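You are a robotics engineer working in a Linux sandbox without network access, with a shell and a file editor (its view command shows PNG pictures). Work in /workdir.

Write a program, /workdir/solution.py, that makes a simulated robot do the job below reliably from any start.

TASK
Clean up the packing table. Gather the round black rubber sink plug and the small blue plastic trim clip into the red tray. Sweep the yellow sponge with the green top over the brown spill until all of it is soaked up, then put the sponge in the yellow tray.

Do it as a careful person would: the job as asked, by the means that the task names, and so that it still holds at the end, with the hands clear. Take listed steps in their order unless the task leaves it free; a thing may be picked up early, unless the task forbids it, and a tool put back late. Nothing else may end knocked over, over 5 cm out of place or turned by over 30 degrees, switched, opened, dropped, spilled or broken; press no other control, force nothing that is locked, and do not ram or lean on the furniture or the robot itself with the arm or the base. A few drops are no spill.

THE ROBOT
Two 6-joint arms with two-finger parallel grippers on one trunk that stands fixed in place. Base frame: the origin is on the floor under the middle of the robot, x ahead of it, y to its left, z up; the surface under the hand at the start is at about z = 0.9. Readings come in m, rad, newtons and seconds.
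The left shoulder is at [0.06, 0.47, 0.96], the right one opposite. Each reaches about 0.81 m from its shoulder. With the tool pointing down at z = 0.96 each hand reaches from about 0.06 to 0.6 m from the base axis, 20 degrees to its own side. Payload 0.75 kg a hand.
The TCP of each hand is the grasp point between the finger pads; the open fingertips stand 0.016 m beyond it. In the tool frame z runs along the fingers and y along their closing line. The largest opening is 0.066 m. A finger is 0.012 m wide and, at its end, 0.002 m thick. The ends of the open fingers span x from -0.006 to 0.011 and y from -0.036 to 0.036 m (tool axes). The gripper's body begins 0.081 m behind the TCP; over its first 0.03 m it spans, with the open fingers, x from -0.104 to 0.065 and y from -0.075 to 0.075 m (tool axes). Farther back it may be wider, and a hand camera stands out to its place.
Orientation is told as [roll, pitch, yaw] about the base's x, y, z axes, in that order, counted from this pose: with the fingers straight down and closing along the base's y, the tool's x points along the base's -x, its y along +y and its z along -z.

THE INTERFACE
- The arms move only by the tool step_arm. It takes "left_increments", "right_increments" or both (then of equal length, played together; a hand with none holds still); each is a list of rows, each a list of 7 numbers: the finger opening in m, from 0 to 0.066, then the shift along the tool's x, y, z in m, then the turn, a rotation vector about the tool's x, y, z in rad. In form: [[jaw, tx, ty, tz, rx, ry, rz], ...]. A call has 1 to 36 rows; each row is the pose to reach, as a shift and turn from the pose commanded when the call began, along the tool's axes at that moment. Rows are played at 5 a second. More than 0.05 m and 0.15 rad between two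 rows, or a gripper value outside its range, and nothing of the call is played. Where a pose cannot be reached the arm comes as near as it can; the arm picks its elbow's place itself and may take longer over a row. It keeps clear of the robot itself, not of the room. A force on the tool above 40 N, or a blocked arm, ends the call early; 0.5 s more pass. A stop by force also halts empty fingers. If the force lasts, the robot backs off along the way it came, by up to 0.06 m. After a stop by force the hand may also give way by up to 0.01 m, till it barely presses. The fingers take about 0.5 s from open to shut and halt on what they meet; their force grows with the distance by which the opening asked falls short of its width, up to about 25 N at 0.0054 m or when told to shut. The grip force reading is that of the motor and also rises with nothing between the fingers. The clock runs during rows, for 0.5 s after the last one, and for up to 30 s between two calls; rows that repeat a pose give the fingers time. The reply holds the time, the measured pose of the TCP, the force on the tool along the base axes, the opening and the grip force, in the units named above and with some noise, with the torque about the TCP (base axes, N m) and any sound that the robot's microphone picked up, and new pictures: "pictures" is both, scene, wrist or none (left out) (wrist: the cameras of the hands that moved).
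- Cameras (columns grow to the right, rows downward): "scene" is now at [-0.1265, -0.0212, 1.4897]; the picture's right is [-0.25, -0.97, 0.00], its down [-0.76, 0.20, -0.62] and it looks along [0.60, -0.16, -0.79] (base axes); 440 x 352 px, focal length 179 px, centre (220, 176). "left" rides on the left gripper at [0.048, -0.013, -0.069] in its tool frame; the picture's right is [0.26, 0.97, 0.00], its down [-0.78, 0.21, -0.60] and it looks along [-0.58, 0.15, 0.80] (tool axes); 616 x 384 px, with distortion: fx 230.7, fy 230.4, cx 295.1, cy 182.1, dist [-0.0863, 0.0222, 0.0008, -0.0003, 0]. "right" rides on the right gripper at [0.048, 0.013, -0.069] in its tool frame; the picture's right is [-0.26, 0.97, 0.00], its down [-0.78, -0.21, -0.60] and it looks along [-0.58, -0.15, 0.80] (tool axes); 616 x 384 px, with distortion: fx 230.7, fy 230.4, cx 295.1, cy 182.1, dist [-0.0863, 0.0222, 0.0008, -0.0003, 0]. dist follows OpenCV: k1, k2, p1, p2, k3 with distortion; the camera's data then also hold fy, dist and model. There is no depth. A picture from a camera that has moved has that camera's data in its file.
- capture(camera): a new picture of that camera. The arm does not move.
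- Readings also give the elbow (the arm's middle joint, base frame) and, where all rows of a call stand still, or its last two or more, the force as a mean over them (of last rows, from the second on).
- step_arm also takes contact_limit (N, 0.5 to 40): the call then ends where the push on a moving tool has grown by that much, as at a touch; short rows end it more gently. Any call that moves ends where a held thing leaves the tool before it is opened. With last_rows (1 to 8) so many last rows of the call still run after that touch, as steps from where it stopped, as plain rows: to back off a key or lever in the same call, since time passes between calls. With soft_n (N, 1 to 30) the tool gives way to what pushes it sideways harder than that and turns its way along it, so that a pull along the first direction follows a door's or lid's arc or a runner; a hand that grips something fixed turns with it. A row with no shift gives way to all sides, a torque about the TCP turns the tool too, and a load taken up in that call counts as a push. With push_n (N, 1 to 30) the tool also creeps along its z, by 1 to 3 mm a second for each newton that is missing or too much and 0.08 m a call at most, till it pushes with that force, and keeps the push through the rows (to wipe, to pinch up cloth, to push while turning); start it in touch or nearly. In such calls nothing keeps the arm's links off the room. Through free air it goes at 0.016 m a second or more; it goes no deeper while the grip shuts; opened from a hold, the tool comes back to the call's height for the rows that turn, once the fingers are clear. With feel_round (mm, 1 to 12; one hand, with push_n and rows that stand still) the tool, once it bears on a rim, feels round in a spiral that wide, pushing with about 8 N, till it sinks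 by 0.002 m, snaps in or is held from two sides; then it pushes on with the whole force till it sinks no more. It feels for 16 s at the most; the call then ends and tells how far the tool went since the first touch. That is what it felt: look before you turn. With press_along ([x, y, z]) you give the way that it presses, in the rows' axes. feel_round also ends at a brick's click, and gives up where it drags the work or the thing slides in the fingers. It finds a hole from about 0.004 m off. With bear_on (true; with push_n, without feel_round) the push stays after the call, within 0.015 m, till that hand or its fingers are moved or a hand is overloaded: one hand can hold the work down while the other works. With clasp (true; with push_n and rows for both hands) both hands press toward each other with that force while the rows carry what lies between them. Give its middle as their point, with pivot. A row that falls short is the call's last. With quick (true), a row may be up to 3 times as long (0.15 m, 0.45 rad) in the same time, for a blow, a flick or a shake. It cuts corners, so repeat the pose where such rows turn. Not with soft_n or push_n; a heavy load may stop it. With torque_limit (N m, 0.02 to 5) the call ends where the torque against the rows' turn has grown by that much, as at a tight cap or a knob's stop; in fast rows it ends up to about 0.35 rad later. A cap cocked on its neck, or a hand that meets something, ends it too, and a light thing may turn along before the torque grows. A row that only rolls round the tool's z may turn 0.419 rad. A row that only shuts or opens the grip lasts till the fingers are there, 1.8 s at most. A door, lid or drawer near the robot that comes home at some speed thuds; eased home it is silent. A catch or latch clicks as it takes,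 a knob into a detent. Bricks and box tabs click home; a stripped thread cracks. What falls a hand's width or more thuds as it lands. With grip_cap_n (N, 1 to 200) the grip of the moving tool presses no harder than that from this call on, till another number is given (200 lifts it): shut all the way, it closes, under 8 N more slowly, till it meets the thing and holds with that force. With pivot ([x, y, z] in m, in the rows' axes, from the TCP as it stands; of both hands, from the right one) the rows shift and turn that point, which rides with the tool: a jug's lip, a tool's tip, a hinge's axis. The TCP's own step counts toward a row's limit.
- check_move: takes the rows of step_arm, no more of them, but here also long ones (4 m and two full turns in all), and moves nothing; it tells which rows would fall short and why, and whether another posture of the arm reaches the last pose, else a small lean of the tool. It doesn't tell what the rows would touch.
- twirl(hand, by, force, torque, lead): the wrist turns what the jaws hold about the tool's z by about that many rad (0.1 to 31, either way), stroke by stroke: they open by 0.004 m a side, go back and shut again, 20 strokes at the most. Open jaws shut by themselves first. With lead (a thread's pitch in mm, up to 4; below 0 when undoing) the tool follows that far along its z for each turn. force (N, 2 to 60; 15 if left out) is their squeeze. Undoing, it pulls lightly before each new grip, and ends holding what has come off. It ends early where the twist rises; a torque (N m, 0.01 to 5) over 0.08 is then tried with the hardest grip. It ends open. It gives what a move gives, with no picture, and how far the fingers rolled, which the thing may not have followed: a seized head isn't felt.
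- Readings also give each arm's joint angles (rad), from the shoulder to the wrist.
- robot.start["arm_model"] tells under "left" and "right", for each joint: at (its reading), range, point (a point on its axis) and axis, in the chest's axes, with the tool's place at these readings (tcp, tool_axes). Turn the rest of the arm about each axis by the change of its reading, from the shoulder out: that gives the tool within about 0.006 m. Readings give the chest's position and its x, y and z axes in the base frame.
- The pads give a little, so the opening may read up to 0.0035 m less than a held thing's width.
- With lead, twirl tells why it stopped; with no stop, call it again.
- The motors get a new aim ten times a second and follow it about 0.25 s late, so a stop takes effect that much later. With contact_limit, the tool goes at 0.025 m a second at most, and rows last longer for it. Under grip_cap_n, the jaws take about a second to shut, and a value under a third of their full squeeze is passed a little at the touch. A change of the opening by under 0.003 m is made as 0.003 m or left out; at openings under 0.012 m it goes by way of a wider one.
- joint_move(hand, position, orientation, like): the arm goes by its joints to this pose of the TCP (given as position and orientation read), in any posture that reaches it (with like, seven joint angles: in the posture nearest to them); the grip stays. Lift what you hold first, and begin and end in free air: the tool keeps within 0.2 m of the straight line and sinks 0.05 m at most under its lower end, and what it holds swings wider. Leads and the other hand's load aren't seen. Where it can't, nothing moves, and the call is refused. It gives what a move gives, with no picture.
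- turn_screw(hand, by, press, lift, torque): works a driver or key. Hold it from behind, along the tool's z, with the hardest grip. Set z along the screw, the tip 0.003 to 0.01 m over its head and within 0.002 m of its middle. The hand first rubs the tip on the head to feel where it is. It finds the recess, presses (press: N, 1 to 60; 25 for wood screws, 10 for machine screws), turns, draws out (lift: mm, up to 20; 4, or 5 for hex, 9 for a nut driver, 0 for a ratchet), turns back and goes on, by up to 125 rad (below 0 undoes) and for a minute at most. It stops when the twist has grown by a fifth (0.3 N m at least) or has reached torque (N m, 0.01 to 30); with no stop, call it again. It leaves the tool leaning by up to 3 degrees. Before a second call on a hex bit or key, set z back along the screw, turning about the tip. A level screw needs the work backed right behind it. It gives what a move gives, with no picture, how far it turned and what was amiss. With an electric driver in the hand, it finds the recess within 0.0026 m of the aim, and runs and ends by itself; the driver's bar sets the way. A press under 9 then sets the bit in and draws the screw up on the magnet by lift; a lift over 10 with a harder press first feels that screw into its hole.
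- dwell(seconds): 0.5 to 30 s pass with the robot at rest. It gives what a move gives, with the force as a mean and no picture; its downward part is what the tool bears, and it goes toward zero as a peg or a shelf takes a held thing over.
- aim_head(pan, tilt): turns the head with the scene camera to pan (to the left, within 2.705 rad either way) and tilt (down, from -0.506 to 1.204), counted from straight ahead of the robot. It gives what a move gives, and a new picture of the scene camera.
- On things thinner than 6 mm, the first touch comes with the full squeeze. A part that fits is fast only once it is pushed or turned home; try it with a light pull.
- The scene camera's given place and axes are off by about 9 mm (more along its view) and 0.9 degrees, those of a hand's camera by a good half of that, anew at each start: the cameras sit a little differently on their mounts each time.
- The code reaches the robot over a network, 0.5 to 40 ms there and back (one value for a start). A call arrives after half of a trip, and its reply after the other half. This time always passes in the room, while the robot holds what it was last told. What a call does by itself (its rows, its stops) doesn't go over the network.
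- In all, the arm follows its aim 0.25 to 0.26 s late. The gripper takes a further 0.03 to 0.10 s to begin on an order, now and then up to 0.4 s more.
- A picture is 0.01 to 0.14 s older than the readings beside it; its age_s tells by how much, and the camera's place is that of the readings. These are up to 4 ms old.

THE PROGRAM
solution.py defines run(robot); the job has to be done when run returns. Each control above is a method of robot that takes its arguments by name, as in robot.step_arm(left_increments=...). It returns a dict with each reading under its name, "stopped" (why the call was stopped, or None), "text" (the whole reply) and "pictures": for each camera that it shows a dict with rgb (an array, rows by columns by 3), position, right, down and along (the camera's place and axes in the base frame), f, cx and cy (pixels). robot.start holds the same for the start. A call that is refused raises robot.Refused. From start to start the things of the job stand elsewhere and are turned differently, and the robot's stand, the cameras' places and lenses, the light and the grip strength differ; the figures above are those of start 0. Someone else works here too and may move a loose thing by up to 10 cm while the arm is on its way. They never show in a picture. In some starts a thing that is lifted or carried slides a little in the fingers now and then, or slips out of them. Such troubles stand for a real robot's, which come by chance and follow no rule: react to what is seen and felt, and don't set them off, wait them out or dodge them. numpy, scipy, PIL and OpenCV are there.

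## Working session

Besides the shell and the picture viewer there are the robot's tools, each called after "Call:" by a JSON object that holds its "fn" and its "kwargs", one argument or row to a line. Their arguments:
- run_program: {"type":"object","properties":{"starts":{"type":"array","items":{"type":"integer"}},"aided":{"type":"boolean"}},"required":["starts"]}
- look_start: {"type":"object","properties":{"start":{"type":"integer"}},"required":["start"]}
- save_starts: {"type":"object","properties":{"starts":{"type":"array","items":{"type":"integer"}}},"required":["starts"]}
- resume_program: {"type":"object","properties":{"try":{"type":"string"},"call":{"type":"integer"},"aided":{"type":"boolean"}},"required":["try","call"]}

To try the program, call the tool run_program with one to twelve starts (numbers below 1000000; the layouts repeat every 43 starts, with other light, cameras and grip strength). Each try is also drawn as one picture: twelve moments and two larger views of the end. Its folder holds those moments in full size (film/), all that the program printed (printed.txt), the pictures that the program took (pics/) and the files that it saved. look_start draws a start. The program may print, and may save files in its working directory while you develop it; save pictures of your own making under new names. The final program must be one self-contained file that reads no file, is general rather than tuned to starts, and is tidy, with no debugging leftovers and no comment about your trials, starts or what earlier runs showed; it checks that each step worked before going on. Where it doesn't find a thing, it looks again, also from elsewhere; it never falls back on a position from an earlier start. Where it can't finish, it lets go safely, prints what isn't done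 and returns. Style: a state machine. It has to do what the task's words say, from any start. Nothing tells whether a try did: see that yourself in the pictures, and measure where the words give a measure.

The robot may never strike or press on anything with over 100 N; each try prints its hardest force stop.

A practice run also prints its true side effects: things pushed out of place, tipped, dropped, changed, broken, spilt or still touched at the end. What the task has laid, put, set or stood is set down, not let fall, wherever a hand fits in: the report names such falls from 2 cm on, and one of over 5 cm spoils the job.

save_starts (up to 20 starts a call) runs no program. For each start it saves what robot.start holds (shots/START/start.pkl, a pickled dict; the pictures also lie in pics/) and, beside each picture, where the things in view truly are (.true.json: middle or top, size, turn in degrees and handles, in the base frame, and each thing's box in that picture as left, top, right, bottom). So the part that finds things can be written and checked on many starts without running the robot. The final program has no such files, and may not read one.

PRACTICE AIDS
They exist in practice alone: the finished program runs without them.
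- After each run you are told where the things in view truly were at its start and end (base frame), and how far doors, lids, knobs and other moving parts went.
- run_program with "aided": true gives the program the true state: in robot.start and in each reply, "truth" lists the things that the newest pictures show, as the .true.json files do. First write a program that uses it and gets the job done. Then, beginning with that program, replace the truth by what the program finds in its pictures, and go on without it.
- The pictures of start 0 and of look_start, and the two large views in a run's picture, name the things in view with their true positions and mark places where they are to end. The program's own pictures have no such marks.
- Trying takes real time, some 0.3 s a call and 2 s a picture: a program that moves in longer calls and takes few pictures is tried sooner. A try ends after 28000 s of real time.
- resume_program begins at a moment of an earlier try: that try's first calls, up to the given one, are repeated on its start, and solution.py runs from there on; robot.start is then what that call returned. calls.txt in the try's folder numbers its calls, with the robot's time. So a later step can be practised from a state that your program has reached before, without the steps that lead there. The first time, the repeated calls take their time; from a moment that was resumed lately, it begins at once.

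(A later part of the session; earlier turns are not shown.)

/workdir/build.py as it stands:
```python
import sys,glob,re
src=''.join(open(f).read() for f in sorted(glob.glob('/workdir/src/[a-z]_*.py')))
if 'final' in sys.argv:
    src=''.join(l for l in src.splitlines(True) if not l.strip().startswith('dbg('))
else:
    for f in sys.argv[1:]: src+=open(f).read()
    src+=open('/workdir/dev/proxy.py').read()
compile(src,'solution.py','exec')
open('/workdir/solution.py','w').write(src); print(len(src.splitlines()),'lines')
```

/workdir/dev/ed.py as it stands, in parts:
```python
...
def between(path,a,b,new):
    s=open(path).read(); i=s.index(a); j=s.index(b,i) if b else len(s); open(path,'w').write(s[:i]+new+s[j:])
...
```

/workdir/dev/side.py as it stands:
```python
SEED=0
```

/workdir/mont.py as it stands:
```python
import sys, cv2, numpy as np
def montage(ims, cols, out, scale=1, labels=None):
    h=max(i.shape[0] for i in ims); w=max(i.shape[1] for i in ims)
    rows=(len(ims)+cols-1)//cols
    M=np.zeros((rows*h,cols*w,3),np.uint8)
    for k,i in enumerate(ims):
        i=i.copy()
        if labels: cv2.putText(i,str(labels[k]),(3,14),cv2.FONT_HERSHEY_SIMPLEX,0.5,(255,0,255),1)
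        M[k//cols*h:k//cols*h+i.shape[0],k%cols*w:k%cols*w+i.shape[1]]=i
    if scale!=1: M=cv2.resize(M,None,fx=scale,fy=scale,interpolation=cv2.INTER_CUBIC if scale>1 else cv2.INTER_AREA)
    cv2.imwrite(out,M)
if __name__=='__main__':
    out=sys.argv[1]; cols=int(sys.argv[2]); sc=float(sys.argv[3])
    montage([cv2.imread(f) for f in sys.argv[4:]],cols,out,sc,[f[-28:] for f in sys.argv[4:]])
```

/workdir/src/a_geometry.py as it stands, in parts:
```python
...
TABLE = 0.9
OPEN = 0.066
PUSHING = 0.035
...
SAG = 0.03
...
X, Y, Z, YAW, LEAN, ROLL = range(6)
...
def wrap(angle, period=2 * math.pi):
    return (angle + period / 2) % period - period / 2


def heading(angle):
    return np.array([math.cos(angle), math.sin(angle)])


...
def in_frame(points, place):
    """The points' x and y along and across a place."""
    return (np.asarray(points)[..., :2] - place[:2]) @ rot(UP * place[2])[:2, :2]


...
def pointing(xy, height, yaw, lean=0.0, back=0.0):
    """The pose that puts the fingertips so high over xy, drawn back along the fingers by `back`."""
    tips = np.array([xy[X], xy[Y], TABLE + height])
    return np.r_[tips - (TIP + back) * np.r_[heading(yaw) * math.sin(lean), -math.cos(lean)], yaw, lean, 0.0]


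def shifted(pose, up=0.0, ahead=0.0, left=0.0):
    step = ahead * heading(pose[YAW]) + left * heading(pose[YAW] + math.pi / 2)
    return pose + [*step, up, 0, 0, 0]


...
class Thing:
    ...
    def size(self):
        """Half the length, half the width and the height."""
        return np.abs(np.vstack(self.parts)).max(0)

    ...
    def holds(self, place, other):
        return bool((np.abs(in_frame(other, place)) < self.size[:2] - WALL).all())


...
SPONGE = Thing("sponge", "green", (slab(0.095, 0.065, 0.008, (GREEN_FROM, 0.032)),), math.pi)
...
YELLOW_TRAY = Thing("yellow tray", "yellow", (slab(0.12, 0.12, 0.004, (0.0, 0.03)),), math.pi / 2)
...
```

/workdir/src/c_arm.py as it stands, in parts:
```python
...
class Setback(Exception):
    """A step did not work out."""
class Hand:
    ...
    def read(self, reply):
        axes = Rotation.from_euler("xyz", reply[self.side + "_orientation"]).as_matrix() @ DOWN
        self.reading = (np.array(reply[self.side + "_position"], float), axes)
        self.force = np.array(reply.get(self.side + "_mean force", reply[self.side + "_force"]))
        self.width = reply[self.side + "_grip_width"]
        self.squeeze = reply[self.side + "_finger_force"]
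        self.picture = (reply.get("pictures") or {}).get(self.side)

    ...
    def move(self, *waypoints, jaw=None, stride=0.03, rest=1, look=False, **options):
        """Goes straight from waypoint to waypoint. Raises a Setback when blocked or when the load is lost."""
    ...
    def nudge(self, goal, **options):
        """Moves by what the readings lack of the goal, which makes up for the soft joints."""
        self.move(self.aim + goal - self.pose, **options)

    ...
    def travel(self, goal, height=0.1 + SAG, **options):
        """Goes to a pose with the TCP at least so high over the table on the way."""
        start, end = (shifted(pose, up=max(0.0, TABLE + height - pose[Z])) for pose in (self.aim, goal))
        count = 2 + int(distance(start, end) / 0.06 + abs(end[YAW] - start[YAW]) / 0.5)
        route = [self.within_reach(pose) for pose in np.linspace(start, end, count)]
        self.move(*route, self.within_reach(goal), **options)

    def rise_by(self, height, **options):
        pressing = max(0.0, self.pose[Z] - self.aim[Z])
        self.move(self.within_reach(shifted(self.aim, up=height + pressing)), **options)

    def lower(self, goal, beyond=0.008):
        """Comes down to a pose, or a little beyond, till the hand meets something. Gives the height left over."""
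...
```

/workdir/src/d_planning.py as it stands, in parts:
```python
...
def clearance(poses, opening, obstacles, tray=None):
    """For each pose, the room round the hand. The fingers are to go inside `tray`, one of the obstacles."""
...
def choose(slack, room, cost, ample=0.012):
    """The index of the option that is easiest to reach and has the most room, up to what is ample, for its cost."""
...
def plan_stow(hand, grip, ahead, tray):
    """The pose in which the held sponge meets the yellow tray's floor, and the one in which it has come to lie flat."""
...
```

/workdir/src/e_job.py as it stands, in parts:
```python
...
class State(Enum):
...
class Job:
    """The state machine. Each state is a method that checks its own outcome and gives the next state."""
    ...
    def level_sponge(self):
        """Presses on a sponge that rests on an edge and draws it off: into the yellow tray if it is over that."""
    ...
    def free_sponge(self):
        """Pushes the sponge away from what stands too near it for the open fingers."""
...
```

```bash
cd /workdir && sed -n 241,460p src/e_job.py; cat dev/proxy.py; cat dev/inject.py; cat dev/side.py; cat tr.sh; ls . dev runs 2>/dev/null | head -120
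```

```text
        tray = self.locate(right, YELLOW_TRAY)
        right.travel(shifted(right.above(tray, 0.08), ahead=-0.015), height=0.06, look=True)
        tray = right.confirm(YELLOW_TRAY, within=0.03)
        left.travel(WATCH, look=True)
        watched = left.see(YELLOW_TRAY, tray, COARSE)
        self.tray_found, self.tray_offset = True, None if watched is None else tray - watched
        return self.resume()

    def view_of(self, centre, eye):
        """A picture of the table round a centre, by a hand or, with None, by the head."""
        if eye is None:
            return self.head_view()
        eye.travel(eye.above(centre, 0.15), look=True)
        return eye.look()

    def map_spill(self):
        """The right hand needs the spill's outline for wiping, and another camera for checking the wipe."""
        centre, radius, outlines = np.array(TABLE_MIDDLE), 0.25, {}
        for eye in (None, self.left, self.right):
            outline = find_spill(self.view_of(centre, eye), centre, radius, (eye or self.right).obstacles)
            if outline is not None:
                dbg('    spill', eye and eye.side, outline.mean(0), np.ptp(outline, axis=0), len(outline))
                self.spill = outlines[eye] = outline
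                centre, radius = outline.mean(0), 0.12
            if eye is self.left:
                eye.travel(WATCH)
        if not outlines:
            raise Setback("the spill is nowhere to be seen")
        self.right.see(RED_TRAY, self.right.places.get(RED_TRAY))
        self.witness = self.left if self.left in outlines else None
        self.spill_outline = outlines.get(self.witness, self.spill)
        self.spill_offset = centre - self.spill_outline.mean(0)
        return State.FIND_SPONGE

    def find_sponge(self):
        hand = self.right
        place = self.locate(hand, SPONGE)
        if place is None:
            return State.LEVEL_SPONGE
        if self.goals[0] is SPONGE and YELLOW_TRAY.holds(hand.places[YELLOW_TRAY], place):
            dbg('    sponge top in tray', in_frame(place, hand.places[YELLOW_TRAY]))
            return self.next_goal()
        if CARTON in hand.places:
            hand.places[CARTON] = refine_carton(hand.look(), hand.places[CARTON])
        wanted_lean = np.clip(hand.above(hand.places[YELLOW_TRAY], 0.01)[LEAN], 0.2, 0.45)
        *self.slide, room = plan_slide(hand, place, wanted_lean, hand.obstacles)
        return State.PICK_SPONGE if room > 0.004 else State.FREE_SPONGE

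    def level_sponge(self):
        """Presses on a sponge that rests on an edge and draws it off: into the yellow tray if it is over that."""
        hand, tray, lie = self.right, self.right.places[YELLOW_TRAY], self.lie
        bottom = lie.top - SPONGE.size[Z] * lie.normal
        if YELLOW_TRAY.holds(tray, bottom):
            step = tray[:2] - bottom[:2]
        else:
            step = 0.04 * lie.normal[:2] / max(np.linalg.norm(lie.normal[:2]), 0.1)
        start = pointing(lie.top, lie.top[Z] - TABLE - 0.014, hand.bearing(lie.top), hand.above(lie.top, 0.02)[LEAN])
        end = pointing(lie.top[:2] + step, SPONGE.size[Z] - 0.012, start[YAW], start[LEAN])
        hand.travel(shifted(start, up=0.05), height=0.1, jaw=0.02)
        hand.nudge(hand.within_reach(shifted(start, up=0.025)))
        hand.move(hand.within_reach(start), hand.within_reach(end), stride=0.005)
        hand.rise_by(0.06, stride=0.01)
        hand.move(jaw=OPEN)
        hand.places[SPONGE] = np.r_[lie.top[:2] + step, 0]
        return State.FIND_SPONGE

    def free_sponge(self):
        """Pushes the sponge away from what stands too near it for the open fingers."""
        hand = self.right
        place = hand.places[SPONGE]
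        start, step = plan_push(hand, place, hand.obstacles, self.front)
        hand.travel(pointing(place, 0, start[YAW], start[LEAN], back=0.12), look=True)
        start[:2] += hand.confirm(SPONGE, within=0.02)[:2] - place[:2]
        hand.travel(shifted(start, up=0.075), height=0.1, jaw=PUSHING)
        if hand.lower(start, beyond=0.0) > 0.012:
            raise Setback("the fingers met something beside the sponge")
        hand.move(shifted(hand.pose, up=0.002) + step, stride=0.01)
        hand.move(hand.aim - 0.012 * step / np.linalg.norm(step))
        hand.rise_by(0.08)
        hand.move(jaw=OPEN)
        hand.places[SPONGE] = hand.places[SPONGE] + [*step[:2], 0]
        return State.FIND_SPONGE

    def pick_sponge(self):
        hand, (yaw, first_lean, last_lean) = self.right, self.slide
        hand.travel(shifted(beside_sponge(hand.places[SPONGE], yaw, first_lean, -0.09), up=0.018), look=True)
        hand.nudge(beside_sponge(hand.confirm(SPONGE, within=0.02), yaw, first_lean, -0.08))
        try:
            place = self.slide_on(yaw, first_lean)
            hand.nudge(shifted(beside_sponge(place, yaw, last_lean, -0.008), up=0.002), stride=0.01)
            hand.settle(beside_sponge(place, yaw, last_lean, -0.005))
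            hand.move(jaw=SPONGE_SQUEEZE, rest=3)
            hand.move(rest=2, look=True)
            self.ahead = hand.sponge_ahead(hand.pose)
            if hand.squeeze < 2.0 or abs(self.ahead) > 0.025:
                raise Setback("the fingers have no good hold of the sponge")
        except Setback:
            hand.release()
            hand.move(shifted(beside_sponge(hand.places[SPONGE], yaw, first_lean, -0.08), up=0.005), stride=0.01)
            raise
        hand.load, self.grip = SPONGE, hand.pose
        hand.rise_by(0.03)
        return self.resume()

    def slide_on(self, yaw, lean):
        """The sponge is as wide as the fingers open, so they slide on over its end, steered by a picture a step."""
        hand = self.right
        place = first = hand.places[SPONGE]
        along = goal = -0.07
        for _ in range(20):
            hand.nudge(beside_sponge(place, yaw, lean, goal), look=True)
            place = hand.confirm(SPONGE, within=0.02)
            skew = wrap(place[2] - hand.pose[YAW], math.pi)
            along, aside = in_frame(hand.tips, np.r_[place[:2], hand.pose[YAW] + skew])
            dbg('    slide %.1f %.1f %.1f' % (along * 1000, aside * 1000, math.degrees(skew)))
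            if along > -0.016 or distance(place, first) > 0.03:
                break
            goal = along + (0.007 if abs(aside) < 0.0015 and abs(skew) < 0.035 else 0.003)
        if along < -0.025:
            raise Setback("the fingers did not get round the sponge")
        return place

    def wipe(self):
        hand = self.right
        strokes = plan_wipe(hand, self.spill, self.grip, self.ahead, hand.obstacles, 0.004 * self.visits[State.CHECK_SPILL])
        hand.travel(shifted(strokes[0][0], up=0.025), height=SPONGE_CARRY)
        hand.nudge(shifted(strokes[0][0], up=0.008))
        press = 0.005
        for start, end in strokes:
            hand.move(shifted(start, up=-press))
            for goal in (end, start):
                hand.move(shifted(goal, up=-press), stride=0.008)
                press = float(np.clip(press + 0.5 * (hand.pose[Z] - self.grip[Z] + 0.004), -0.003, 0.011))
        hand.rise_by(0.04)
        return State.CHECK_SPILL

    def check_spill(self):
        left, right = self.left, self.right
        centre = self.spill_outline.mean(0)
        right.travel(np.r_[centre + [0.0, -0.18], TABLE + SPONGE_CARRY, 0.6, self.grip[LEAN:]], height=SPONGE_CARRY, look=True)
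        self.ahead = right.sponge_ahead(self.grip)
        remains = remains_of(self.view_of(centre, self.witness), self.spill_outline)
        dbg('    remains', len(remains), remains.mean(0) if len(remains) else '')
        left.travel(WATCH)
        if not len(remains):
            return self.next_goal()
        self.spill = remains + self.spill_offset
        return State.WIPE

    # ---- putting the sponge away

    def tray_has_moved(self):
        """The left hand looks at the yellow tray and passes its new place on to the right."""
        watched = self.left.see(YELLOW_TRAY, None)
        if watched is None or self.tray_offset is None:
            return False
        moved = distance(watched + self.tray_offset, self.right.places[YELLOW_TRAY]) > 0.012
        dbg('    watched', (watched + self.tray_offset - self.right.places[YELLOW_TRAY]) * 1000)
        if moved:
            self.right.places[YELLOW_TRAY] = watched + self.tray_offset
        return moved

    def stow_sponge(self):
        hand = self.right
        self.left.travel(WATCH, look=True)
        self.tray_has_moved()
        touching, _ = plan_stow(hand, self.grip, self.ahead, hand.places[YELLOW_TRAY])
        hand.travel(shifted(touching, up=0.035 + SAG), height=SPONGE_CARRY + 0.01, look=True)
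        self.ahead = hand.sponge_ahead(self.grip)
        self.left.move(look=True)
        if self.tray_has_moved():
            raise Setback("the yellow tray is not where it was")
        tray = hand.places[YELLOW_TRAY]
        touching, flat = plan_stow(hand, self.grip, self.ahead, tray)
        hand.nudge(shifted(touching, up=0.04))
        hand.lower(touching, beyond=0.0)
        hand.settle(flat)
        hand.release()
        self.stowed, hand.places[SPONGE] = flat, np.r_[tray[:2], flat[YAW]]
        self.resting = sponge_lie(hand.look(), tray) or Lie(np.r_[tray[:2], TABLE + WALL + SPONGE.size[Z]], UP)
        return State.LEAVE_SPONGE

    def leave_sponge(self):
        """A fingertip can catch in the sponge's side, so the hand creeps up and sees that the sponge stays behind."""
        hand = self.right
        resting = sponge_lie(hand.look(), hand.places[SPONGE]) or self.resting
        for above in (0.009, 0.022):
            hand.creep(self.resting.top[Z] + above)
            self.lie = sponge_lie(hand.look(), hand.places[SPONGE])
            if self.lie is not None and self.lie.lifted_from(resting) and self.lie.lifted_from(self.resting):
                return State.UNHOOK_SPONGE
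        self.stowed = None
        hand.rise_by(0.04)
        return State.FIND_SPONGE

    def unhook_sponge(self):
        """The free finger goes over the sponge and holds it down by its top while the caught one draws out."""
        hand = self.right
        caught = -np.sign(self.lie.normal[:2] @ heading(hand.pose[YAW] + math.pi / 2))
        hand.shift_jaw(SPONGE_SQUEEZE, still=caught)
        if hand.squeeze > 1.5:
            hand.lower(self.stowed, beyond=0.0)
            hand.release()
        else:
            hand.creep(self.resting.top[Z] - 0.003)
            hand.shift_jaw(OPEN, still=-caught)
        return State.LEAVE_SPONGE

    def withdraw(self):
        self.park(self.right)
        self.park(self.left)
        return State.DONE


def run(robot):
    Job(robot).run()


import pickle as _pk
np.set_printoptions(precision=4,suppress=True,linewidth=220)
_trace=[]
def dbg(*a): _trace.append(' '.join(str(x) for x in a))
class Proxy:
    def __init__(s,robot): s._r=robot; s.start=robot.start; s.Refused=robot.Refused; s.log=[('start',{},dict(robot.start))]
    def __getattr__(s,n):
        f=getattr(s._r,n)
        def g(**k):
            r=f(**k); s.log.append((n,k,dict(r)))
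            side='left' if 'left_increments' in k else 'right' if 'right_increments' in k else None
            if side:
                ex={a:b for a,b in k.items() if 'incr' not in a}
                short=[r[a] for a in r if 'out of reach' in a or 'sound' in a or 'hear' in a]
                dbg(f"  #{len(s.log)-1} {side[0]} t={r['t']:.1f} n={len(k[side+'_increments'])} p={r[side+'_position']} o={r[side+'_orientation']} F={r.get(side+'_mean force',r[side+'_force'])} w={r[side+'_grip_width']} ff={r[side+'_finger_force']} {'pic' if ex.pop('pictures',0) else ''} {ex or ''} {r['stopped'] or ''} {short or ''}")
            else: dbg(f"  #{len(s.log)-1} {n} {k}")
            return r
        return g
    def dump(s):
        _pk.dump(s.log,open('log.pkl','wb')); open('trace.txt','w').write('\n'.join(_trace)+'\n')
_main=run
def run(robot):
    p=Proxy(robot)
    try: _main(p)
    finally: p.dump()

_move=Hand.move
_todo={}
def _faulty(self,*wp,**k):
    import inspect
    fn=[f.function for f in inspect.stack()[1:4]]
    key=(self.load.name,fn[1]) if self.load and fn[0]=='travel' else None
    if key in _todo and distance(self.aim,wp[-1])>0.03:
        share=_todo.pop(key); n=len(wp)-1; u=share*(n-1); i=int(u)
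        cut=wp[i]+(u-i)*(wp[min(i+1,n)]-wp[i])
        _move(self,*wp[:i+1],cut); load,jaw=self.load,self.jaw; self.load=None
        _move(self,jaw=OPEN if load is SPONGE else min(OPEN,self.width+0.012),rest=3); _move(self,jaw=jaw,rest=3); self.load=load
        print('INJECT',key,'share %.2f'%share,self.pose[:3].round(3))
        raise Setback(f"the {self.load.name} slipped out of the fingers")
    return _move(self,*wp,**k)
Hand.move=_faulty
def run(robot):
    rng=np.random.default_rng(int(robot.start['left_position'][0]*1e4)+SEED)
    _todo.update({('sink plug','set_down_part'):rng.uniform(0.1,1),('trim clip','set_down_part'):rng.uniform(0.1,1)})
    _todo[('sponge',str(rng.choice(['wipe','stow_sponge','stow_sponge','stow_sponge'])))]=rng.uniform(0.3,0.9)
    Job(robot).run()
SEED=0
#!/bin/bash
# usage: tr.sh run from to   (brief trace without moves when 4th arg given)
f=/workdir/runs/$1/trace.txt
if [ -n "$4" ]; then awk -v a="$2" -v b="$3" '$0~a{f=1} f&&$0~b{exit} f{print}' $f | grep -v '^  #' | cut -c1-170
else awk -v a="$2" -v b="$3" '$0~a{f=1} f&&$0~b{exit} f{print}' $f | sed 's/ pic *//' | cut -c1-170; fi
.:
build.py
dev
geo.py
mont.py
pics
runs
shots
solution.py
src
start0
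tmp
tr.sh

dev:
base0.py
base1.py
core.py
d1.py
d10.py
d11.py
d2.py
d3.py
d4.py
d5.py
d6.py
d7.py
d8.py
d9.py
ed.py
exp10.py
exp11.py
exp12.py
exp13.py
exp14.py
exp3.py
exp4.py
exp5.py
exp6.py
exp7.py
exp8.py
exp9.py
explib.py
inject.py
kin.py
lib.py
lv.py
mk11.py
pics.py
proxy.py
sag.py
side.py
sp1.py
sp2.py
stow.py
sum.py
t1.py
t2.py
tab11.py
tips.py
truth.py
vis1.py
wiped.py

runs:
002_start1
003_start1
004_start1
005_start3
006_start3
007_start3
008_start3
009_start3
010_start0
010_start1
010_start10
010_start11
010_start12
010_start2
010_start4
010_start5
010_start6
010_start7
010_start8
010_start9
011_start3
012_start0
012_start3
013_start3
014_start0
014_start1
014_start2
014_start4
015_start1
015_start5
015_start6
015_start7
015_start8
015_start9
016_start0
016_start6
016_start7
016_start8
017_start6
017_start7
018_start0
018_start10
018_start11
018_start12
018_start13
018_start7
019_start0
020_start0
021_start10
021_start11
021_start13
021_start7
022_start0
022_start10
022_start11
```

```bash
cd /workdir && python3 build.py && python3 dev/sum.py 037 | cut -c1-400; ./tr.sh 037_start48 'STATE LEVEL' 'STATE FIND_SPONGE' | head -40
```

```text
1324 lines
037_start43 fpdffpdfpdfYMFUFUFPWCSFPSLHLF. Fmax 33 low [5, 3, 2, -1, 0, -1] slides 22 ahead [4, 3, 4, 3] rem ['0'] intray ['[-0.0068 -0.0025]'] tilt ['0.7', '1.4', '1.1', '0.3', '1.1', '12.6', '12.6', '1.3', '4.9', '1.1', '1.5', '1.7'] watch [[1, -1], [0, 0], [0, 0]]
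037_start44 fpdfpddfpdfpdYMFUFPWCSFTFUFPSLF. Fmax 32 low [4, 3, 29, 1, 4, 4, 9, 1, 0, -2] slides 22 ahead [7, 8, 3, 3] rem ['0'] intray ['[0.0067 0.0067]'] tilt ['2.2', '2.1', '17.6', '2.2', '3.5', '2.8', '1.4', '2.4', '2.2', '1.7'] watch [[0, 0], [4, 2], [4, 3]]
037_start48 fpdfpdfpdfpdYMFPWCSFTFFFFFFFF. Fmax 28 low [4, 4, 8, 4, 4, 4] slides 13 ahead [7, 7] rem ['0'] intray [] tilt ['2.2', '21.9'] watch [[0, 0]]
037_start49 fpdfpdfpdfYMFPWCSFTFPSLF. Fmax 34 low [4, 4, -1, 6, -2] slides 20 ahead [6, 5, 5, 5] rem ['0'] intray ['[-0.0048  0.0021]'] tilt ['1.4', '20.3', '0.6', '0.8', '0.8', '0.8', '0.8', '0.6'] watch [[1, -1], [1, -1], [-1, 2]]
037_start50 fpdffpfpdfpdYMFPWCSFPSLF. Fmax 34 low [3, 3, 4, 6, 1] slides 22 ahead [6, 5, 6, 6] rem ['0'] intray ['[-0.0048  0.0021]'] tilt ['1.2', '0.9', '2.2', '0.6', '0.6', '1.5', '1.5', '2.7'] watch [[0, 1], [0, 1], [-4, 5]]
037_start51 fpdfpdfpdfpdYMFUFPWCSFTFPSLF. Fmax 29 low [4, 3, 1, 4, 4, 6, -1, -1] slides 20 ahead [6, 7, 5, 3] rem ['0'] intray ['[-0.0037 -0.0008]'] tilt ['2.5', '0.5', '28.8', '1.0', '0.2', '0.2', '0.2', '0.2', '1.7'] watch [[-1, 0], [3, 3], [1, 6]]
STATE LEVEL_SPONGE
  #158 r t=284.6 n=9 p=[0.4008, -0.2529, 1.0004] o=[-0.005, -0.03, 0.578] F=[1.1, 1.4, 5.9] w=0.0205 ff=0.0
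  #159 r t=285.7 n=3 p=[0.4002, -0.2546, 0.9698] o=[-0.014, -0.017, 0.562] F=[1.9, 0.2, 6.7] w=0.0205 ff=0.1
  #160 r t=289.0 n=14 p=[0.3752, -0.2794, 0.9369] o=[-0.004, -0.026, 0.576] F=[11.4, 10.0, 8.7] w=0.0195 ff=0.1
  #161 r t=291.1 n=8 p=[0.3724, -0.2843, 0.9853] o=[-0.002, 0.007, 0.571] F=[1.4, -0.4, -9.1] w=0.0201 ff=0.4
  #162 r t=292.1 n=1 p=[0.3722, -0.2853, 0.9865] o=[-0.005, 0.011, 0.571] F=[-0.45, -0.45, -9.11] w=0.066 ff=0.0
```

```bash
cd /workdir && cat dev/truth.py dev/lv.py dev/pics.py dev/sum.py; grep -n 'STATE' runs/037_start48/trace.txt | head -40
```

```text
import pickle,sys
log=pickle.load(open(f'/workdir/runs/{sys.argv[1]}/log.pkl','rb')); lo,hi=int(sys.argv[2]),int(sys.argv[3]); name=sys.argv[4]; last=None
for i,(n,k,r) in list(enumerate(log))[lo:hi+1]:
    t=[(t['centre'],t.get('yaw'),t.get('tilt'),t.get('top_z')) for t in r.get('truth',[]) if name in t['name']]
    if t!=last: print(i,t)
    last=t
import sys; exec(open('/workdir/dev/lib.py').read())
run=sys.argv[1]; log=load(run); lo,hi=int(sys.argv[2]),int(sys.argv[3])
for i in range(lo,min(hi+1,len(log))):
    n,k,r=log[i]
    if 'right_increments' not in k: continue
    t=[t for t in r.get('truth',[]) if t['name']=='sponge']
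    p=np.array(r['right_position']); ax=Rotation.from_euler('xyz',r['right_orientation']).as_matrix()@DOWN
    tl,tr=(p+ax@[0,s*0.033,TIP] for s in (1,-1))
    ref=globals().setdefault('ref',(p.copy(),r['right_orientation'][2])); f=lambda q:np.round(1000*np.r_[in_frame(np.array(q),np.r_[ref[0][:2],ref[1]]),q[2]-0.9],1); print(i,'L',f(tl),'R',f(tr),r['right_orientation'],'Fz',r['right_force'][2],t and (f(t[0]['centre']),t[0]['top_z']),'pic' if r.get('pictures') else '')
import sys,pickle,cv2,numpy as np; sys.path.insert(0,'/workdir')
from mont import montage
run=sys.argv[1]; cols=int(sys.argv[2]); sc=float(sys.argv[3]); log=pickle.load(open(f'/workdir/runs/{run}/log.pkl','rb'))
idx=[]
for a in sys.argv[4:]:
    if '-' in a: lo,hi=a.split('-'); idx+=range(int(lo),min(int(hi)+1,len(log)))
    else: idx.append(int(a))
ims=[];lab=[]
for i in idx:
    for c,p in (log[i][2].get('pictures') or {}).items(): ims.append(np.ascontiguousarray(p['rgb'][...,::-1])); lab.append(f'{i} {c}')
montage(ims,cols,'/workdir/tmp/a.png',sc,lab); print(lab)
import sys,pickle,glob,numpy as np,re
for d in sorted(glob.glob(f'/workdir/runs/{sys.argv[1]}_start*'),key=lambda d:int(d.split('start')[-1])):
    t=open(d+'/trace.txt').read().splitlines()
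    st=[l.split()[1] for l in t if l.startswith('STATE')]
    ab={'SURVEY':'','FIND_PART':'f','PICK_PART':'p','SET_DOWN_PART':'d','FIND_TRAY':'Y','MAP_SPILL':'M','FIND_SPONGE':'F','FREE_SPONGE':'U','PICK_SPONGE':'P','WIPE':'W','CHECK_SPILL':'C','STOW_SPONGE':'S','LEAVE_SPONGE':'L','UNHOOK_SPONGE':'H','LEVEL_SPONGE':'T','WITHDRAW':'.'}
    F=max([np.linalg.norm(eval(m[1])) for l in t for m in [re.search(r'F=(\[.*?\])',l)] if m])
    g=lambda key,k=None:[l.split(key)[1].split()[0] for l in t if l.strip().startswith(key)]
    low=[re.findall(r'-?\d*\.\d*',l)[2] for l in t if 'lowered' in l]
    print(d.split('/')[-1],''.join(ab.get(s,s) for s in st),'Fmax %.0f'%F,'low',[round(float(x)*1000) for x in low],'slides',len(g('slide')),'ahead',[round(float(x)*1000) for x in g('ahead')],'rem',g('remains'),'intray',[re.search(r'in tray (\[.*?\])',l)[1] for l in t if 'sponge top' in l],'tilt',[l.split('tilt ')[1] for l in t if l.startswith('    lie')],'watch',[[round(float(x)) for x in re.findall(r'-?\d+\.\d*',l)[:2]] for l in t if 'watched' in l])
3:STATE SURVEY
10:STATE FIND_PART
21:STATE PICK_PART
40:STATE SET_DOWN_PART
47:STATE FIND_PART
58:STATE PICK_PART
77:STATE SET_DOWN_PART
100:STATE FIND_PART
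109:STATE PICK_PART
128:STATE SET_DOWN_PART
135:STATE FIND_PART
145:STATE PICK_PART
164:STATE SET_DOWN_PART
186:STATE FIND_TRAY
198:STATE MAP_SPILL
211:STATE FIND_SPONGE
219:STATE PICK_SPONGE
283:STATE WIPE
303:STATE CHECK_SPILL
309:STATE STOW_SPONGE
321:STATE FIND_SPONGE
325:STATE LEVEL_SPONGE
331:STATE FIND_SPONGE
348:STATE FIND_SPONGE
364:STATE FIND_SPONGE
380:STATE FIND_SPONGE
396:STATE FIND_SPONGE
412:STATE FIND_SPONGE
428:STATE FIND_SPONGE
444:STATE FIND_SPONGE
445:STATE WITHDRAW
```

```bash
cd /workdir && sed -n 309,348p runs/037_start48/trace.txt | cut -c1-200; python3 dev/truth.py 037_start48 148 166 sponge;  python3 dev/truth.py 037_start48 148 166 'yellow'; python3 dev/truth.py 037_start48 148 166 'brake'; python3 dev/pics.py 037_start48 2 1.0 156-168
```

```text
STATE STOW_SPONGE
  #151 l t=273.2 n=4 p=[0.3331, 0.2656, 1.0923] o=[-0.019, 0.003, -1.0] F=[12.23, -10.14, 5.89] w=0.066 ff=0.0 pic   
    fit yellow tray [ 0.5052 -0.2207  0.8213] err [-0.1  0. ] -0.0007 match 0.96 misfit 0.26 shown 0.97 belied 0.03
    see yellow tray  [ 0.5052 -0.2207  0.8213] twist [ 0.1 -0.4  0. ] rise 0.0039
    watched [-0.0425 -0.2908  4.0421]
    choose: slack 0.0350 room 0.0082 cost 0.0001
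  #152 r t=274.8 n=5 p=[0.4136, -0.2332, 1.0102] o=[-0.007, -0.221, 0.649] F=[-12.8, -7.1, -5.5] w=0.0471 ff=5.4 pic   
  #153 r t=276.2 n=3 p=[0.4137, -0.2331, 1.0107] o=[-0.007, -0.22, 0.649] F=[-12.63, -7.24, -5.84] w=0.066 ff=0.1 pic   
  #154 r t=277.5 n=3 p=[0.4139, -0.2329, 1.0105] o=[-0.005, -0.22, 0.647] F=[-11.87, -6.89, -5.22] w=0.0459 ff=0.1 pic   
SETBACK the sponge slipped out of the fingers
  #155 r t=278.8 n=3 p=[0.4141, -0.233, 1.0105] o=[-0.005, -0.22, 0.647] F=[-5.49, -2.63, -0.55] w=0.053 ff=0.2 pic   
  #156 r t=280.0 n=2 p=[0.4146, -0.2332, 1.0105] o=[-0.007, -0.22, 0.658] F=[-3.36, -1.47, 0.91] w=0.066 ff=0.0 pic   
STATE FIND_SPONGE
  #157 r t=281.9 n=7 p=[0.3132, -0.228, 1.075] o=[-0.013, 0.011, 0.768] F=[0.83, -0.36, -8.17] w=0.066 ff=0.0 pic   
    fit sponge [ 0.4019 -0.2517  0.8311] err [-16.7  14.2] -0.0023 match 0.87 misfit 0.13 shown 0.84 belied 0.00
    lie [ 0.4002 -0.2537  0.943 ] [-0.2426 -0.2843] tilt 21.9
STATE LEVEL_SPONGE
  #158 r t=284.6 n=9 p=[0.4008, -0.2529, 1.0004] o=[-0.005, -0.03, 0.578] F=[1.1, 1.4, 5.9] w=0.0205 ff=0.0 pic   
  #159 r t=285.7 n=3 p=[0.4002, -0.2546, 0.9698] o=[-0.014, -0.017, 0.562] F=[1.9, 0.2, 6.7] w=0.0205 ff=0.1 pic   
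  #160 r t=289.0 n=14 p=[0.3752, -0.2794, 0.9369] o=[-0.004, -0.026, 0.576] F=[11.4, 10.0, 8.7] w=0.0195 ff=0.1 pic   
  #161 r t=291.1 n=8 p=[0.3724, -0.2843, 0.9853] o=[-0.002, 0.007, 0.571] F=[1.4, -0.4, -9.1] w=0.0201 ff=0.4 pic   
  #162 r t=292.1 n=1 p=[0.3722, -0.2853, 0.9865] o=[-0.005, 0.011, 0.571] F=[-0.45, -0.45, -9.11] w=0.066 ff=0.0 pic   
STATE FIND_SPONGE
  #163 r t=293.8 n=6 p=[0.361, -0.2921, 1.0748] o=[-0.005, 0.005, 0.546] F=[0.18, 1.19, -7.89] w=0.066 ff=0.0 pic   
  #164 l t=297.0 n=13 p=[0.2236, 0.4703, 1.1171] o=[-0.019, 0.0, -0.501] F=[9.92, -0.64, 7.18] w=0.066 ff=0.1 pic   
  #165 r t=299.8 n=11 p=[0.2217, -0.4724, 1.1386] o=[0.002, -0.026, 0.506] F=[8.15, 0.6, 7.02] w=0.066 ff=0.1 pic   
  #166 aim_head {'pan': 0.0, 'tilt': 0.8}
  #167 r t=304.4 n=15 p=[0.3629, -0.2128, 1.0871] o=[-0.009, -0.019, 0.707] F=[-10.79, -10.14, -9.4] w=0.066 ff=0.2 pic   
    fit sponge [ 0.3559 -0.1696  3.3179] err [21.2 33.3] -0.0045 match 0.21 misfit 0.16 shown 0.22 belied 0.78
    fit sponge [ 0.3713 -0.1789  3.6082] err [ 0.9 -0.6] 0.0073 match 0.21 misfit 0.59 shown 0.16 belied 0.83
  #168 r t=307.0 n=9 p=[0.3032, -0.2508, 1.095] o=[-0.007, -0.01, 0.002] F=[11.78, 9.32, 7.46] w=0.066 ff=0.0 pic   
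  #169 r t=309.4 n=9 p=[0.429, -0.2203, 1.1018] o=[0.005, -0.024, 0.0] F=[-15.64, -9.78, -10.92] w=0.066 ff=0.1 pic   
  #170 r t=312.1 n=11 p=[0.3003, -0.0831, 1.1011] o=[0.004, -0.026, 0.004] F=[-10.61, -18.53, -12.61] w=0.066 ff=0.1 pic   
  #171 r t=314.9 n=11 p=[0.3355, -0.2105, 1.0789] o=[-0.015, 0.007, 0.748] F=[11.95, 12.6, 7.33] w=0.066 ff=0.2 pic   
    fit sponge [ 0.3801 -0.2547  1.5294] err [48.1 41.2] -0.0333 match 0.23 misfit 0.35 shown 0.11 belied 0.89
    fit sponge [ 0.3699 -0.198   0.4652] err [-2.   1.2] -0.0047 match 0.23 misfit 1.24 shown 0.17 belied 0.83
  #172 r t=318.0 n=11 p=[0.2224, -0.2184, 1.0977] o=[-0.007, -0.019, 0.004] F=[8.14, 10.71, 5.49] w=0.066 ff=0.0 pic   
  #173 r t=321.3 n=14 p=[0.4165, -0.0615, 1.1018] o=[0.281, -0.269, -0.002] F=[-9.48, -9.45, -4.48] w=0.066 ff=0.0 pic   
SETBACK the sponge is nowhere to be seen
STATE FIND_SPONGE
148 [([0.375, -0.235, 0.982], None, None, 0.999)]
149 [([0.375, -0.236, 0.982], None, None, 0.999)]
150 [([0.374, -0.236, 0.982], None, None, 0.999)]
152 [([0.419, -0.226, 0.999], None, None, 1.017)]
153 [([0.404, -0.236, 0.933], None, None, 0.966)]
160 [([0.387, -0.257, 0.939], None, None, 0.987)]
161 [([0.378, -0.254, 0.973], None, None, 1.023)]
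162 [([0.372, -0.196, 0.948], None, None, 0.996)]
163 [([0.355, -0.188, 0.947], None, None, 0.995)]
148 []
148 [([0.38, -0.4, 0.937], -86.0, 0, None)]
['157 right', '163 right', '166 scene', '167 right', '168 right']
```

View /workdir/tmp/a.png

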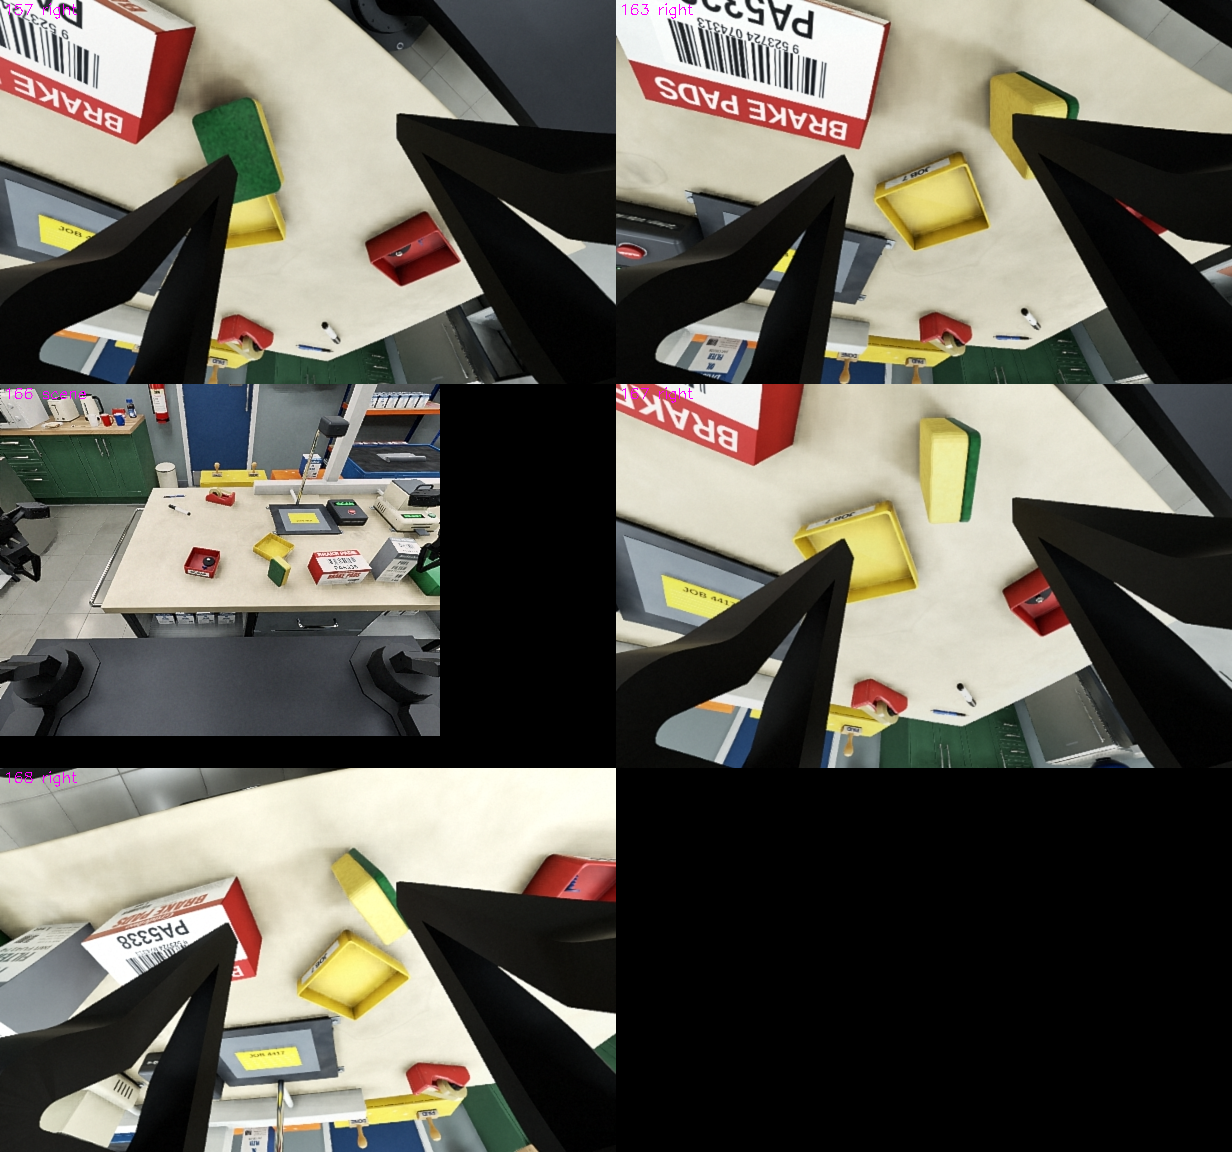

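```bash
cd /workdir && for d in runs/0[2-3]*; do if [ -f $d/trace.txt ] && grep -q 'STATE PICK_PART' $d/trace.txt; then echo -n "$(basename $d): "; grep -c INJECT $d/printed.txt | tr '\n' ' '; grep SETBACK $d/trace.txt | cut -c9-60 | sort | uniq -c | tr -s ' ' | tr '\n' ';'; echo; fi; done | cut -c1-260; ls runs/037_start43; cat dev/exp13.py
```

```text
029_start0: 0 
029_start12: 0 
029_start14: 0  2 the red tray is not where it was;
029_start15: 0 
029_start16: 0 
029_start17: 0 
030_start14: 0 
030_start18: 0 
030_start19: 0  1 the trim clip is not where it was;
030_start2: 0 
030_start3: 0 
030_start4: 0 
030_start5: 0 
030_start9: 0 
031_start43: 3  1 the sink plug slipped out of the fingers; 1 the sponge slipped out of the fingers; 1 the trim clip slipped out of the fingers;
031_start44: 3  7 the sink plug is nowhere to be seen; 1 the sink plug slipped out of the fingers; 1 the sponge slipped out of the fingers; 1 the trim clip slipped out of the fingers;
031_start45: 3  1 the sink plug slipped out of the fingers; 1 the sponge slipped out of the fingers; 1 the trim clip slipped out of the fingers;
031_start46: 3  1 the sink plug slipped out of the fingers; 1 the sponge slipped out of the fingers; 1 the trim clip slipped out of the fingers;
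031_start47: 3  1 the sink plug met something above the tray's floor; 1 the sink plug slipped out of the fingers; 1 the sponge slipped out of the fingers; 1 the trim clip slipped out of the fingers;
031_start48: 3  1 the sink plug is not where it was; 1 the sink plug slipped out of the fingers; 6 the sponge is hemmed in; 1 the sponge slipped out of the fingers; 1 the trim clip slipped out of the fingers;
037_start43: 3  1 the sink plug slipped out of the fingers; 1 the sponge slipped out of the fingers; 2 the trim clip slipped out of the fingers;
037_start44: 3  1 the sink plug met something above the tray's floor; 1 the sink plug slipped out of the fingers; 1 the sponge slipped out of the fingers; 1 the trim clip slipped out of the fingers;
037_start48: 3  1 the sink plug slipped out of the fingers; 7 the sponge is nowhere to be seen; 1 the sponge slipped out of the fingers; 1 the trim clip slipped out of the fingers;
037_start49: 3  1 the sink plug slipped out of the fingers; 1 the sponge slipped out of the fingers; 1 the trim clip slipped out of the fingers;
037_start50: 3  1 the sink plug slipped out of the fingers; 1 the sponge slipped out of the fingers; 1 the trim clip is not where it was; 1 the trim clip slipped out of the fingers;
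037_start51: 3  1 the sink plug slipped out of the fingers; 1 the sponge slipped out of the fingers; 1 the trim clip slipped out of the fingers;
calls.txt
film
film.png
log.pkl
pics
printed.txt
solution.py
trace.txt

def run(robot):
    job=Job(robot); job.goals=[SPONGE]; R=job.right
    rng=np.random.default_rng(int(robot.start['left_position'][0]*1e4)+SEED); s=rng.choice([-1,1])
    def tru(): return np.array([t['centre']+[t['top_z']] for t in robot.log[-1][2]['truth'] if t['name']=='sponge'][0])
    plain=R.move; last=[None]
    def move(*wp,**k):
        mine=k.get('stride')==0.002
        if mine and job.visits[State.UNHOOK_SPONGE]<FORCED and 0.012>job.resting.top[Z]-R.tips[Z]>0: wp=[shifted(wp[0],left=PUSH*s)]
        plain(*wp,**k)
        if job.stowed is not None:
            v=round(1000*(tru()[3]-0.936)); dbg('    TRUE',tru())
            if v!=last[0]: print(v,end=' ')
            last[0]=v
    R.move=move
    un=job.unhook_sponge
    def unhook(): print('[',end=''); r=un(); print(']',end=' '); return r
    job.unhook_sponge=unhook
    job.run()
```

```bash
cd /workdir && grep -n -B12 -A6 '#59 ' runs/037_start43/trace.txt | cut -c1-220; python3 dev/truth.py 037_start43 50 64 clip; cat dev/sag.py | head -30
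```

```text
113-  #52 l t=102.4 n=3 p=[0.4302, 0.1822, 0.9186] o=[0.011, 0.009, -0.204] F=[2.5, -2.37, 5.9] w=0.0408 ff=0.1 pic   
114-  #53 l t=103.5 n=3 p=[0.4309, 0.1817, 0.9165] o=[0.011, 0.007, -0.202] F=[6.11, -5.17, 14.17] w=0.0411 ff=0.7 pic   
115-  #54 l t=104.5 n=2 p=[0.4309, 0.1818, 0.9165] o=[0.011, 0.007, -0.202] F=[0.3, -1.1, 7.5] w=0.0408 ff=0.8 pic   
116-    lowered, off [ 0.0011 -0.0001  0.0024  0.0049  0.003  -0.0081]
117-  #55 l t=107.0 n=3 p=[0.4314, 0.1839, 0.9163] o=[0.014, 0.009, -0.203] F=[1.47, -0.15, 7.3] w=0.0192 ff=12.4 pic {'grip_cap_n': 15}  
118-  #56 l t=108.0 n=2 p=[0.4309, 0.1844, 0.9164] o=[0.016, 0.011, -0.203] F=[-5.6, 3.8, -1.3] w=0.0195 ff=4.6 pic {'grip_cap_n': 4}  
119-STATE SET_DOWN_PART
120-  #57 l t=111.6 n=15 p=[0.3029, 0.0593, 0.9982] o=[0.018, 0.04, -1.035] F=[-9.6, 16.71, -6.71] w=0.0195 ff=3.8 pic   
121-    fit red tray [0.3195 0.0222 3.0804] err [1.8 0.8] -0.0008 match 0.42 misfit 0.44 shown 0.53 belied 0.08
122-    see red tray  [0.3195 0.0222 3.0804] twist [ 0.6  0.4 -0. ] rise 0.0011
123-    choose: slack 0.0350 room 0.0067 cost -0.0141
124-  #58 l t=115.5 n=12 p=[0.297, 0.0332, 0.9941] o=[0.007, -0.012, -0.067] F=[2.1, -3.0, 6.1] w=0.0195 ff=4.2 pic   
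125:  #59 l t=117.1 n=2 p=[0.2958, 0.0307, 0.9669] o=[-0.007, -0.009, -0.056] F=[3.0, -6.2, 3.0] w=0.0 ff=26.4 pic  stopped in row 2 (left hand): the held thing left the tool; the commanded pose is now the measured one 
126-SETBACK the trim clip slipped out of the fingers
127-  #60 l t=118.9 n=3 p=[0.2956, 0.0309, 0.967] o=[-0.005, -0.007, -0.056] F=[-4.41, 7.32, -3.18] w=0.006 ff=0.1 pic   
128-  #61 l t=120.0 n=3 p=[0.2958, 0.0309, 0.9968] o=[0.002, -0.003, -0.054] F=[-7.6, 12.2, -8.4] w=0.006 ff=0.0 pic   
129-  #62 l t=122.0 n=2 p=[0.2958, 0.031, 0.9969] o=[0.002, -0.003, -0.054] F=[-1.42, 2.7, -1.79] w=0.066 ff=0.0 pic   
130-STATE FIND_PART
131-  #63 l t=125.2 n=13 p=[0.3043, 0.0467, 1.0705] o=[0.003, -0.066, -1.039] F=[0.06, -1.39, -7.38] w=0.066 ff=0.0 pic   
50 [([0.427, 0.18, 0.909], -12.0, 0, None)]
55 [([0.427, 0.182, 0.909], -14.0, 1, None)]
57 [([0.299, 0.059, 0.99], -62.0, 2, None)]
58 [([0.292, 0.029, 0.986], -7.0, 2, None)]
59 [([0.286, 0.045, 0.913], -84.0, 0, None)]
import pickle,sys,glob,re,numpy as np
from scipy.spatial.transform import Rotation as Ro
DOWN=np.diag([-1.,1,-1])
np.set_printoptions(precision=3,suppress=True,linewidth=200)
for d in sorted(glob.glob(f'/workdir/runs/{sys.argv[1]}_start*')):
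    log=pickle.load(open(d+'/log.pkl','rb')); t=open(d+'/trace.txt').read().splitlines()
    st={}; state=None
    for l in t:
        if l.startswith('STATE'): state=l.split()[1]; first=True
        m=re.match(r'  #(\d+) ',l)
        if m: st[int(m[1])]=(state,first); first=False
    S={s:(np.array(log[0][2][s+'_position']),Ro.from_euler('xyz',log[0][2][s+'_orientation']).as_matrix()@DOWN) for s in('left','right')}
    out=[]
    for i,(n,k,r) in enumerate(log):
        for s in S:
            if s+'_increments' in k:
                row=np.array(k[s+'_increments'][-1]); p,A=S[s]; S[s]=(p+A@row[1:4],A@Ro.from_rotvec(row[4:]).as_matrix())
                if r['stopped'] or 'out of reach' in r['text']: S[s]=(np.array(r[s+'_position']),Ro.from_euler('xyz',r[s+'_orientation']).as_matrix()@DOWN)
                if st[i]==('SET_DOWN_PART',True): out.append('#%d cmd %.3f got %.3f'%(i,S[s][0][2],r[s+'_position'][2]))
    print(d[-11:],out)
```

```bash
cd /workdir && cp -r src tmp/src_ctx5 && cat dev/ed.py && python3 - <<'EOF'
exec(open('/workdir/dev/ed.py').read())
between(J,'    def level_sponge(self):','    def free_sponge(self):','''    def level_sponge(self):
        """Pushes a sponge that rests on a rim off it by its raised side: into the yellow tray if it is over that."""
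        hand, tray, lie = self.right, self.right.places[YELLOW_TRAY], self.lie
        bottom = lie.top - SPONGE.size[Z] * lie.normal
        way = tray[:2] - bottom[:2] if YELLOW_TRAY.holds(tray, bottom) else lie.normal[:2]
        path = plan_level(hand, bottom, math.atan2(way[Y], way[X]), hand.obstacles)
        hand.travel(shifted(path[0], up=0.04 + SAG), jaw=PUSHING)
        if hand.lower(path[0], beyond=0.0) > 0.012:
            raise Setback("the fingers met something beside the sponge")
        for pose in path[1:]:
            hand.nudge(pose, stride=0.005)
        hand.rise_by(0.05, stride=0.01)
        hand.move(jaw=OPEN)
        hand.places[SPONGE] = np.r_[bottom[:2], 0]
        return State.FIND_SPONGE

''')
open(P,'a').write('''

def plan_level(hand, middle, way, obstacles):
    """Poses that lead the fingertips just over the rims, from behind a leaning sponge to its middle."""
    bearing = hand.bearing(middle)
    options = list(itertools.product((-0.6, -0.3, 0, 0.3, 0.6), (0, math.pi), np.arange(-0.3, 0.61, 0.1), (0.041, 0.051)))
    paths = np.array([[pointing(middle[:2] - back * heading(way + skew), height, bearing + wrap(way + skew + turn - bearing), lean)
                       for back in np.linspace(0.075, 0.005, 8)] for skew, turn, lean, height in options])
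    slack = hand.slack(paths.reshape(-1, 6)).reshape(len(paths), -1).min(1)
    room = clearance(paths.reshape(-1, 6), PUSHING, obstacles).reshape(len(paths), -1).min(1)
    cost = [0.008 * abs(skew) + 0.003 * abs(lean) + 0.2 * height for skew, _, lean, height in options]
    return paths[choose(slack, room, cost + 0.001 * np.abs(paths[:, 0, YAW] - bearing), ample=0.008)]
''')
EOF
cat > dev/exp15.py <<'EOF'

def run(robot):
    job=Job(robot); job.goals=[SPONGE]; R=job.right
    rng=np.random.default_rng(int(robot.start['left_position'][0]*1e4)+SEED)
    def tru():
        t=[t for t in robot.log[-1][2].get('truth',[]) if t['name']=='sponge']
        return t and (np.round(1000*in_frame(np.array(t[0]['centre']),R.places[YELLOW_TRAY])).astype(int).tolist(),round(1000*(t[0]['top_z']-0.9)))
    stow=job.stow_sponge; n=[0]
    def drop():
        n[0]+=1
        if n[0]>DROPS: return stow()
        tray=R.places[YELLOW_TRAY]; touching,_=plan_stow(R,job.grip,job.ahead,tray)
        back=math.atan2(*(R.pose[:2]-tray[:2])[::-1])+rng.uniform(-0.5,0.5)
        d=rng.uniform(0.06,0.09) if n[0]<DROPS else rng.uniform(0.02,0.055)
        goal=touching+np.r_[d*heading(back),0,0,0,0]; goal[Z]=TABLE+0.095; goal[YAW]+=rng.uniform(-0.4,0.4)
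        R.travel(goal,height=0.105); R.load=None; R.move(jaw=OPEN,rest=3); R.move(rest=2,look=True)
        print('| drop',tru(),end=' '); job.visits.clear()
        raise Setback('x')
    job.stow_sponge=drop
    lev=job.level_sponge
    def level(): r=lev(); print('level',tru(),end=' '); return r
    job.level_sponge=level
    job.run()
EOF
echo 'SEED=1;DROPS=3' > dev/side.py; python3 build.py dev/side.py dev/exp15.py
```

```text
def sub(path,old,new):
    s=open(path).read(); assert s.count(old)==1,(path,old[:60],s.count(old)); open(path,'w').write(s.replace(old,new))
def between(path,a,b,new):
    s=open(path).read(); i=s.index(a); j=s.index(b,i) if b else len(s); open(path,'w').write(s[:i]+new+s[j:])
A='/workdir/src/a_geometry.py'; J='/workdir/src/e_job.py'; P='/workdir/src/d_planning.py'; B='/workdir/src/b_seeing.py'; C='/workdir/src/c_arm.py'
1358 lines
```

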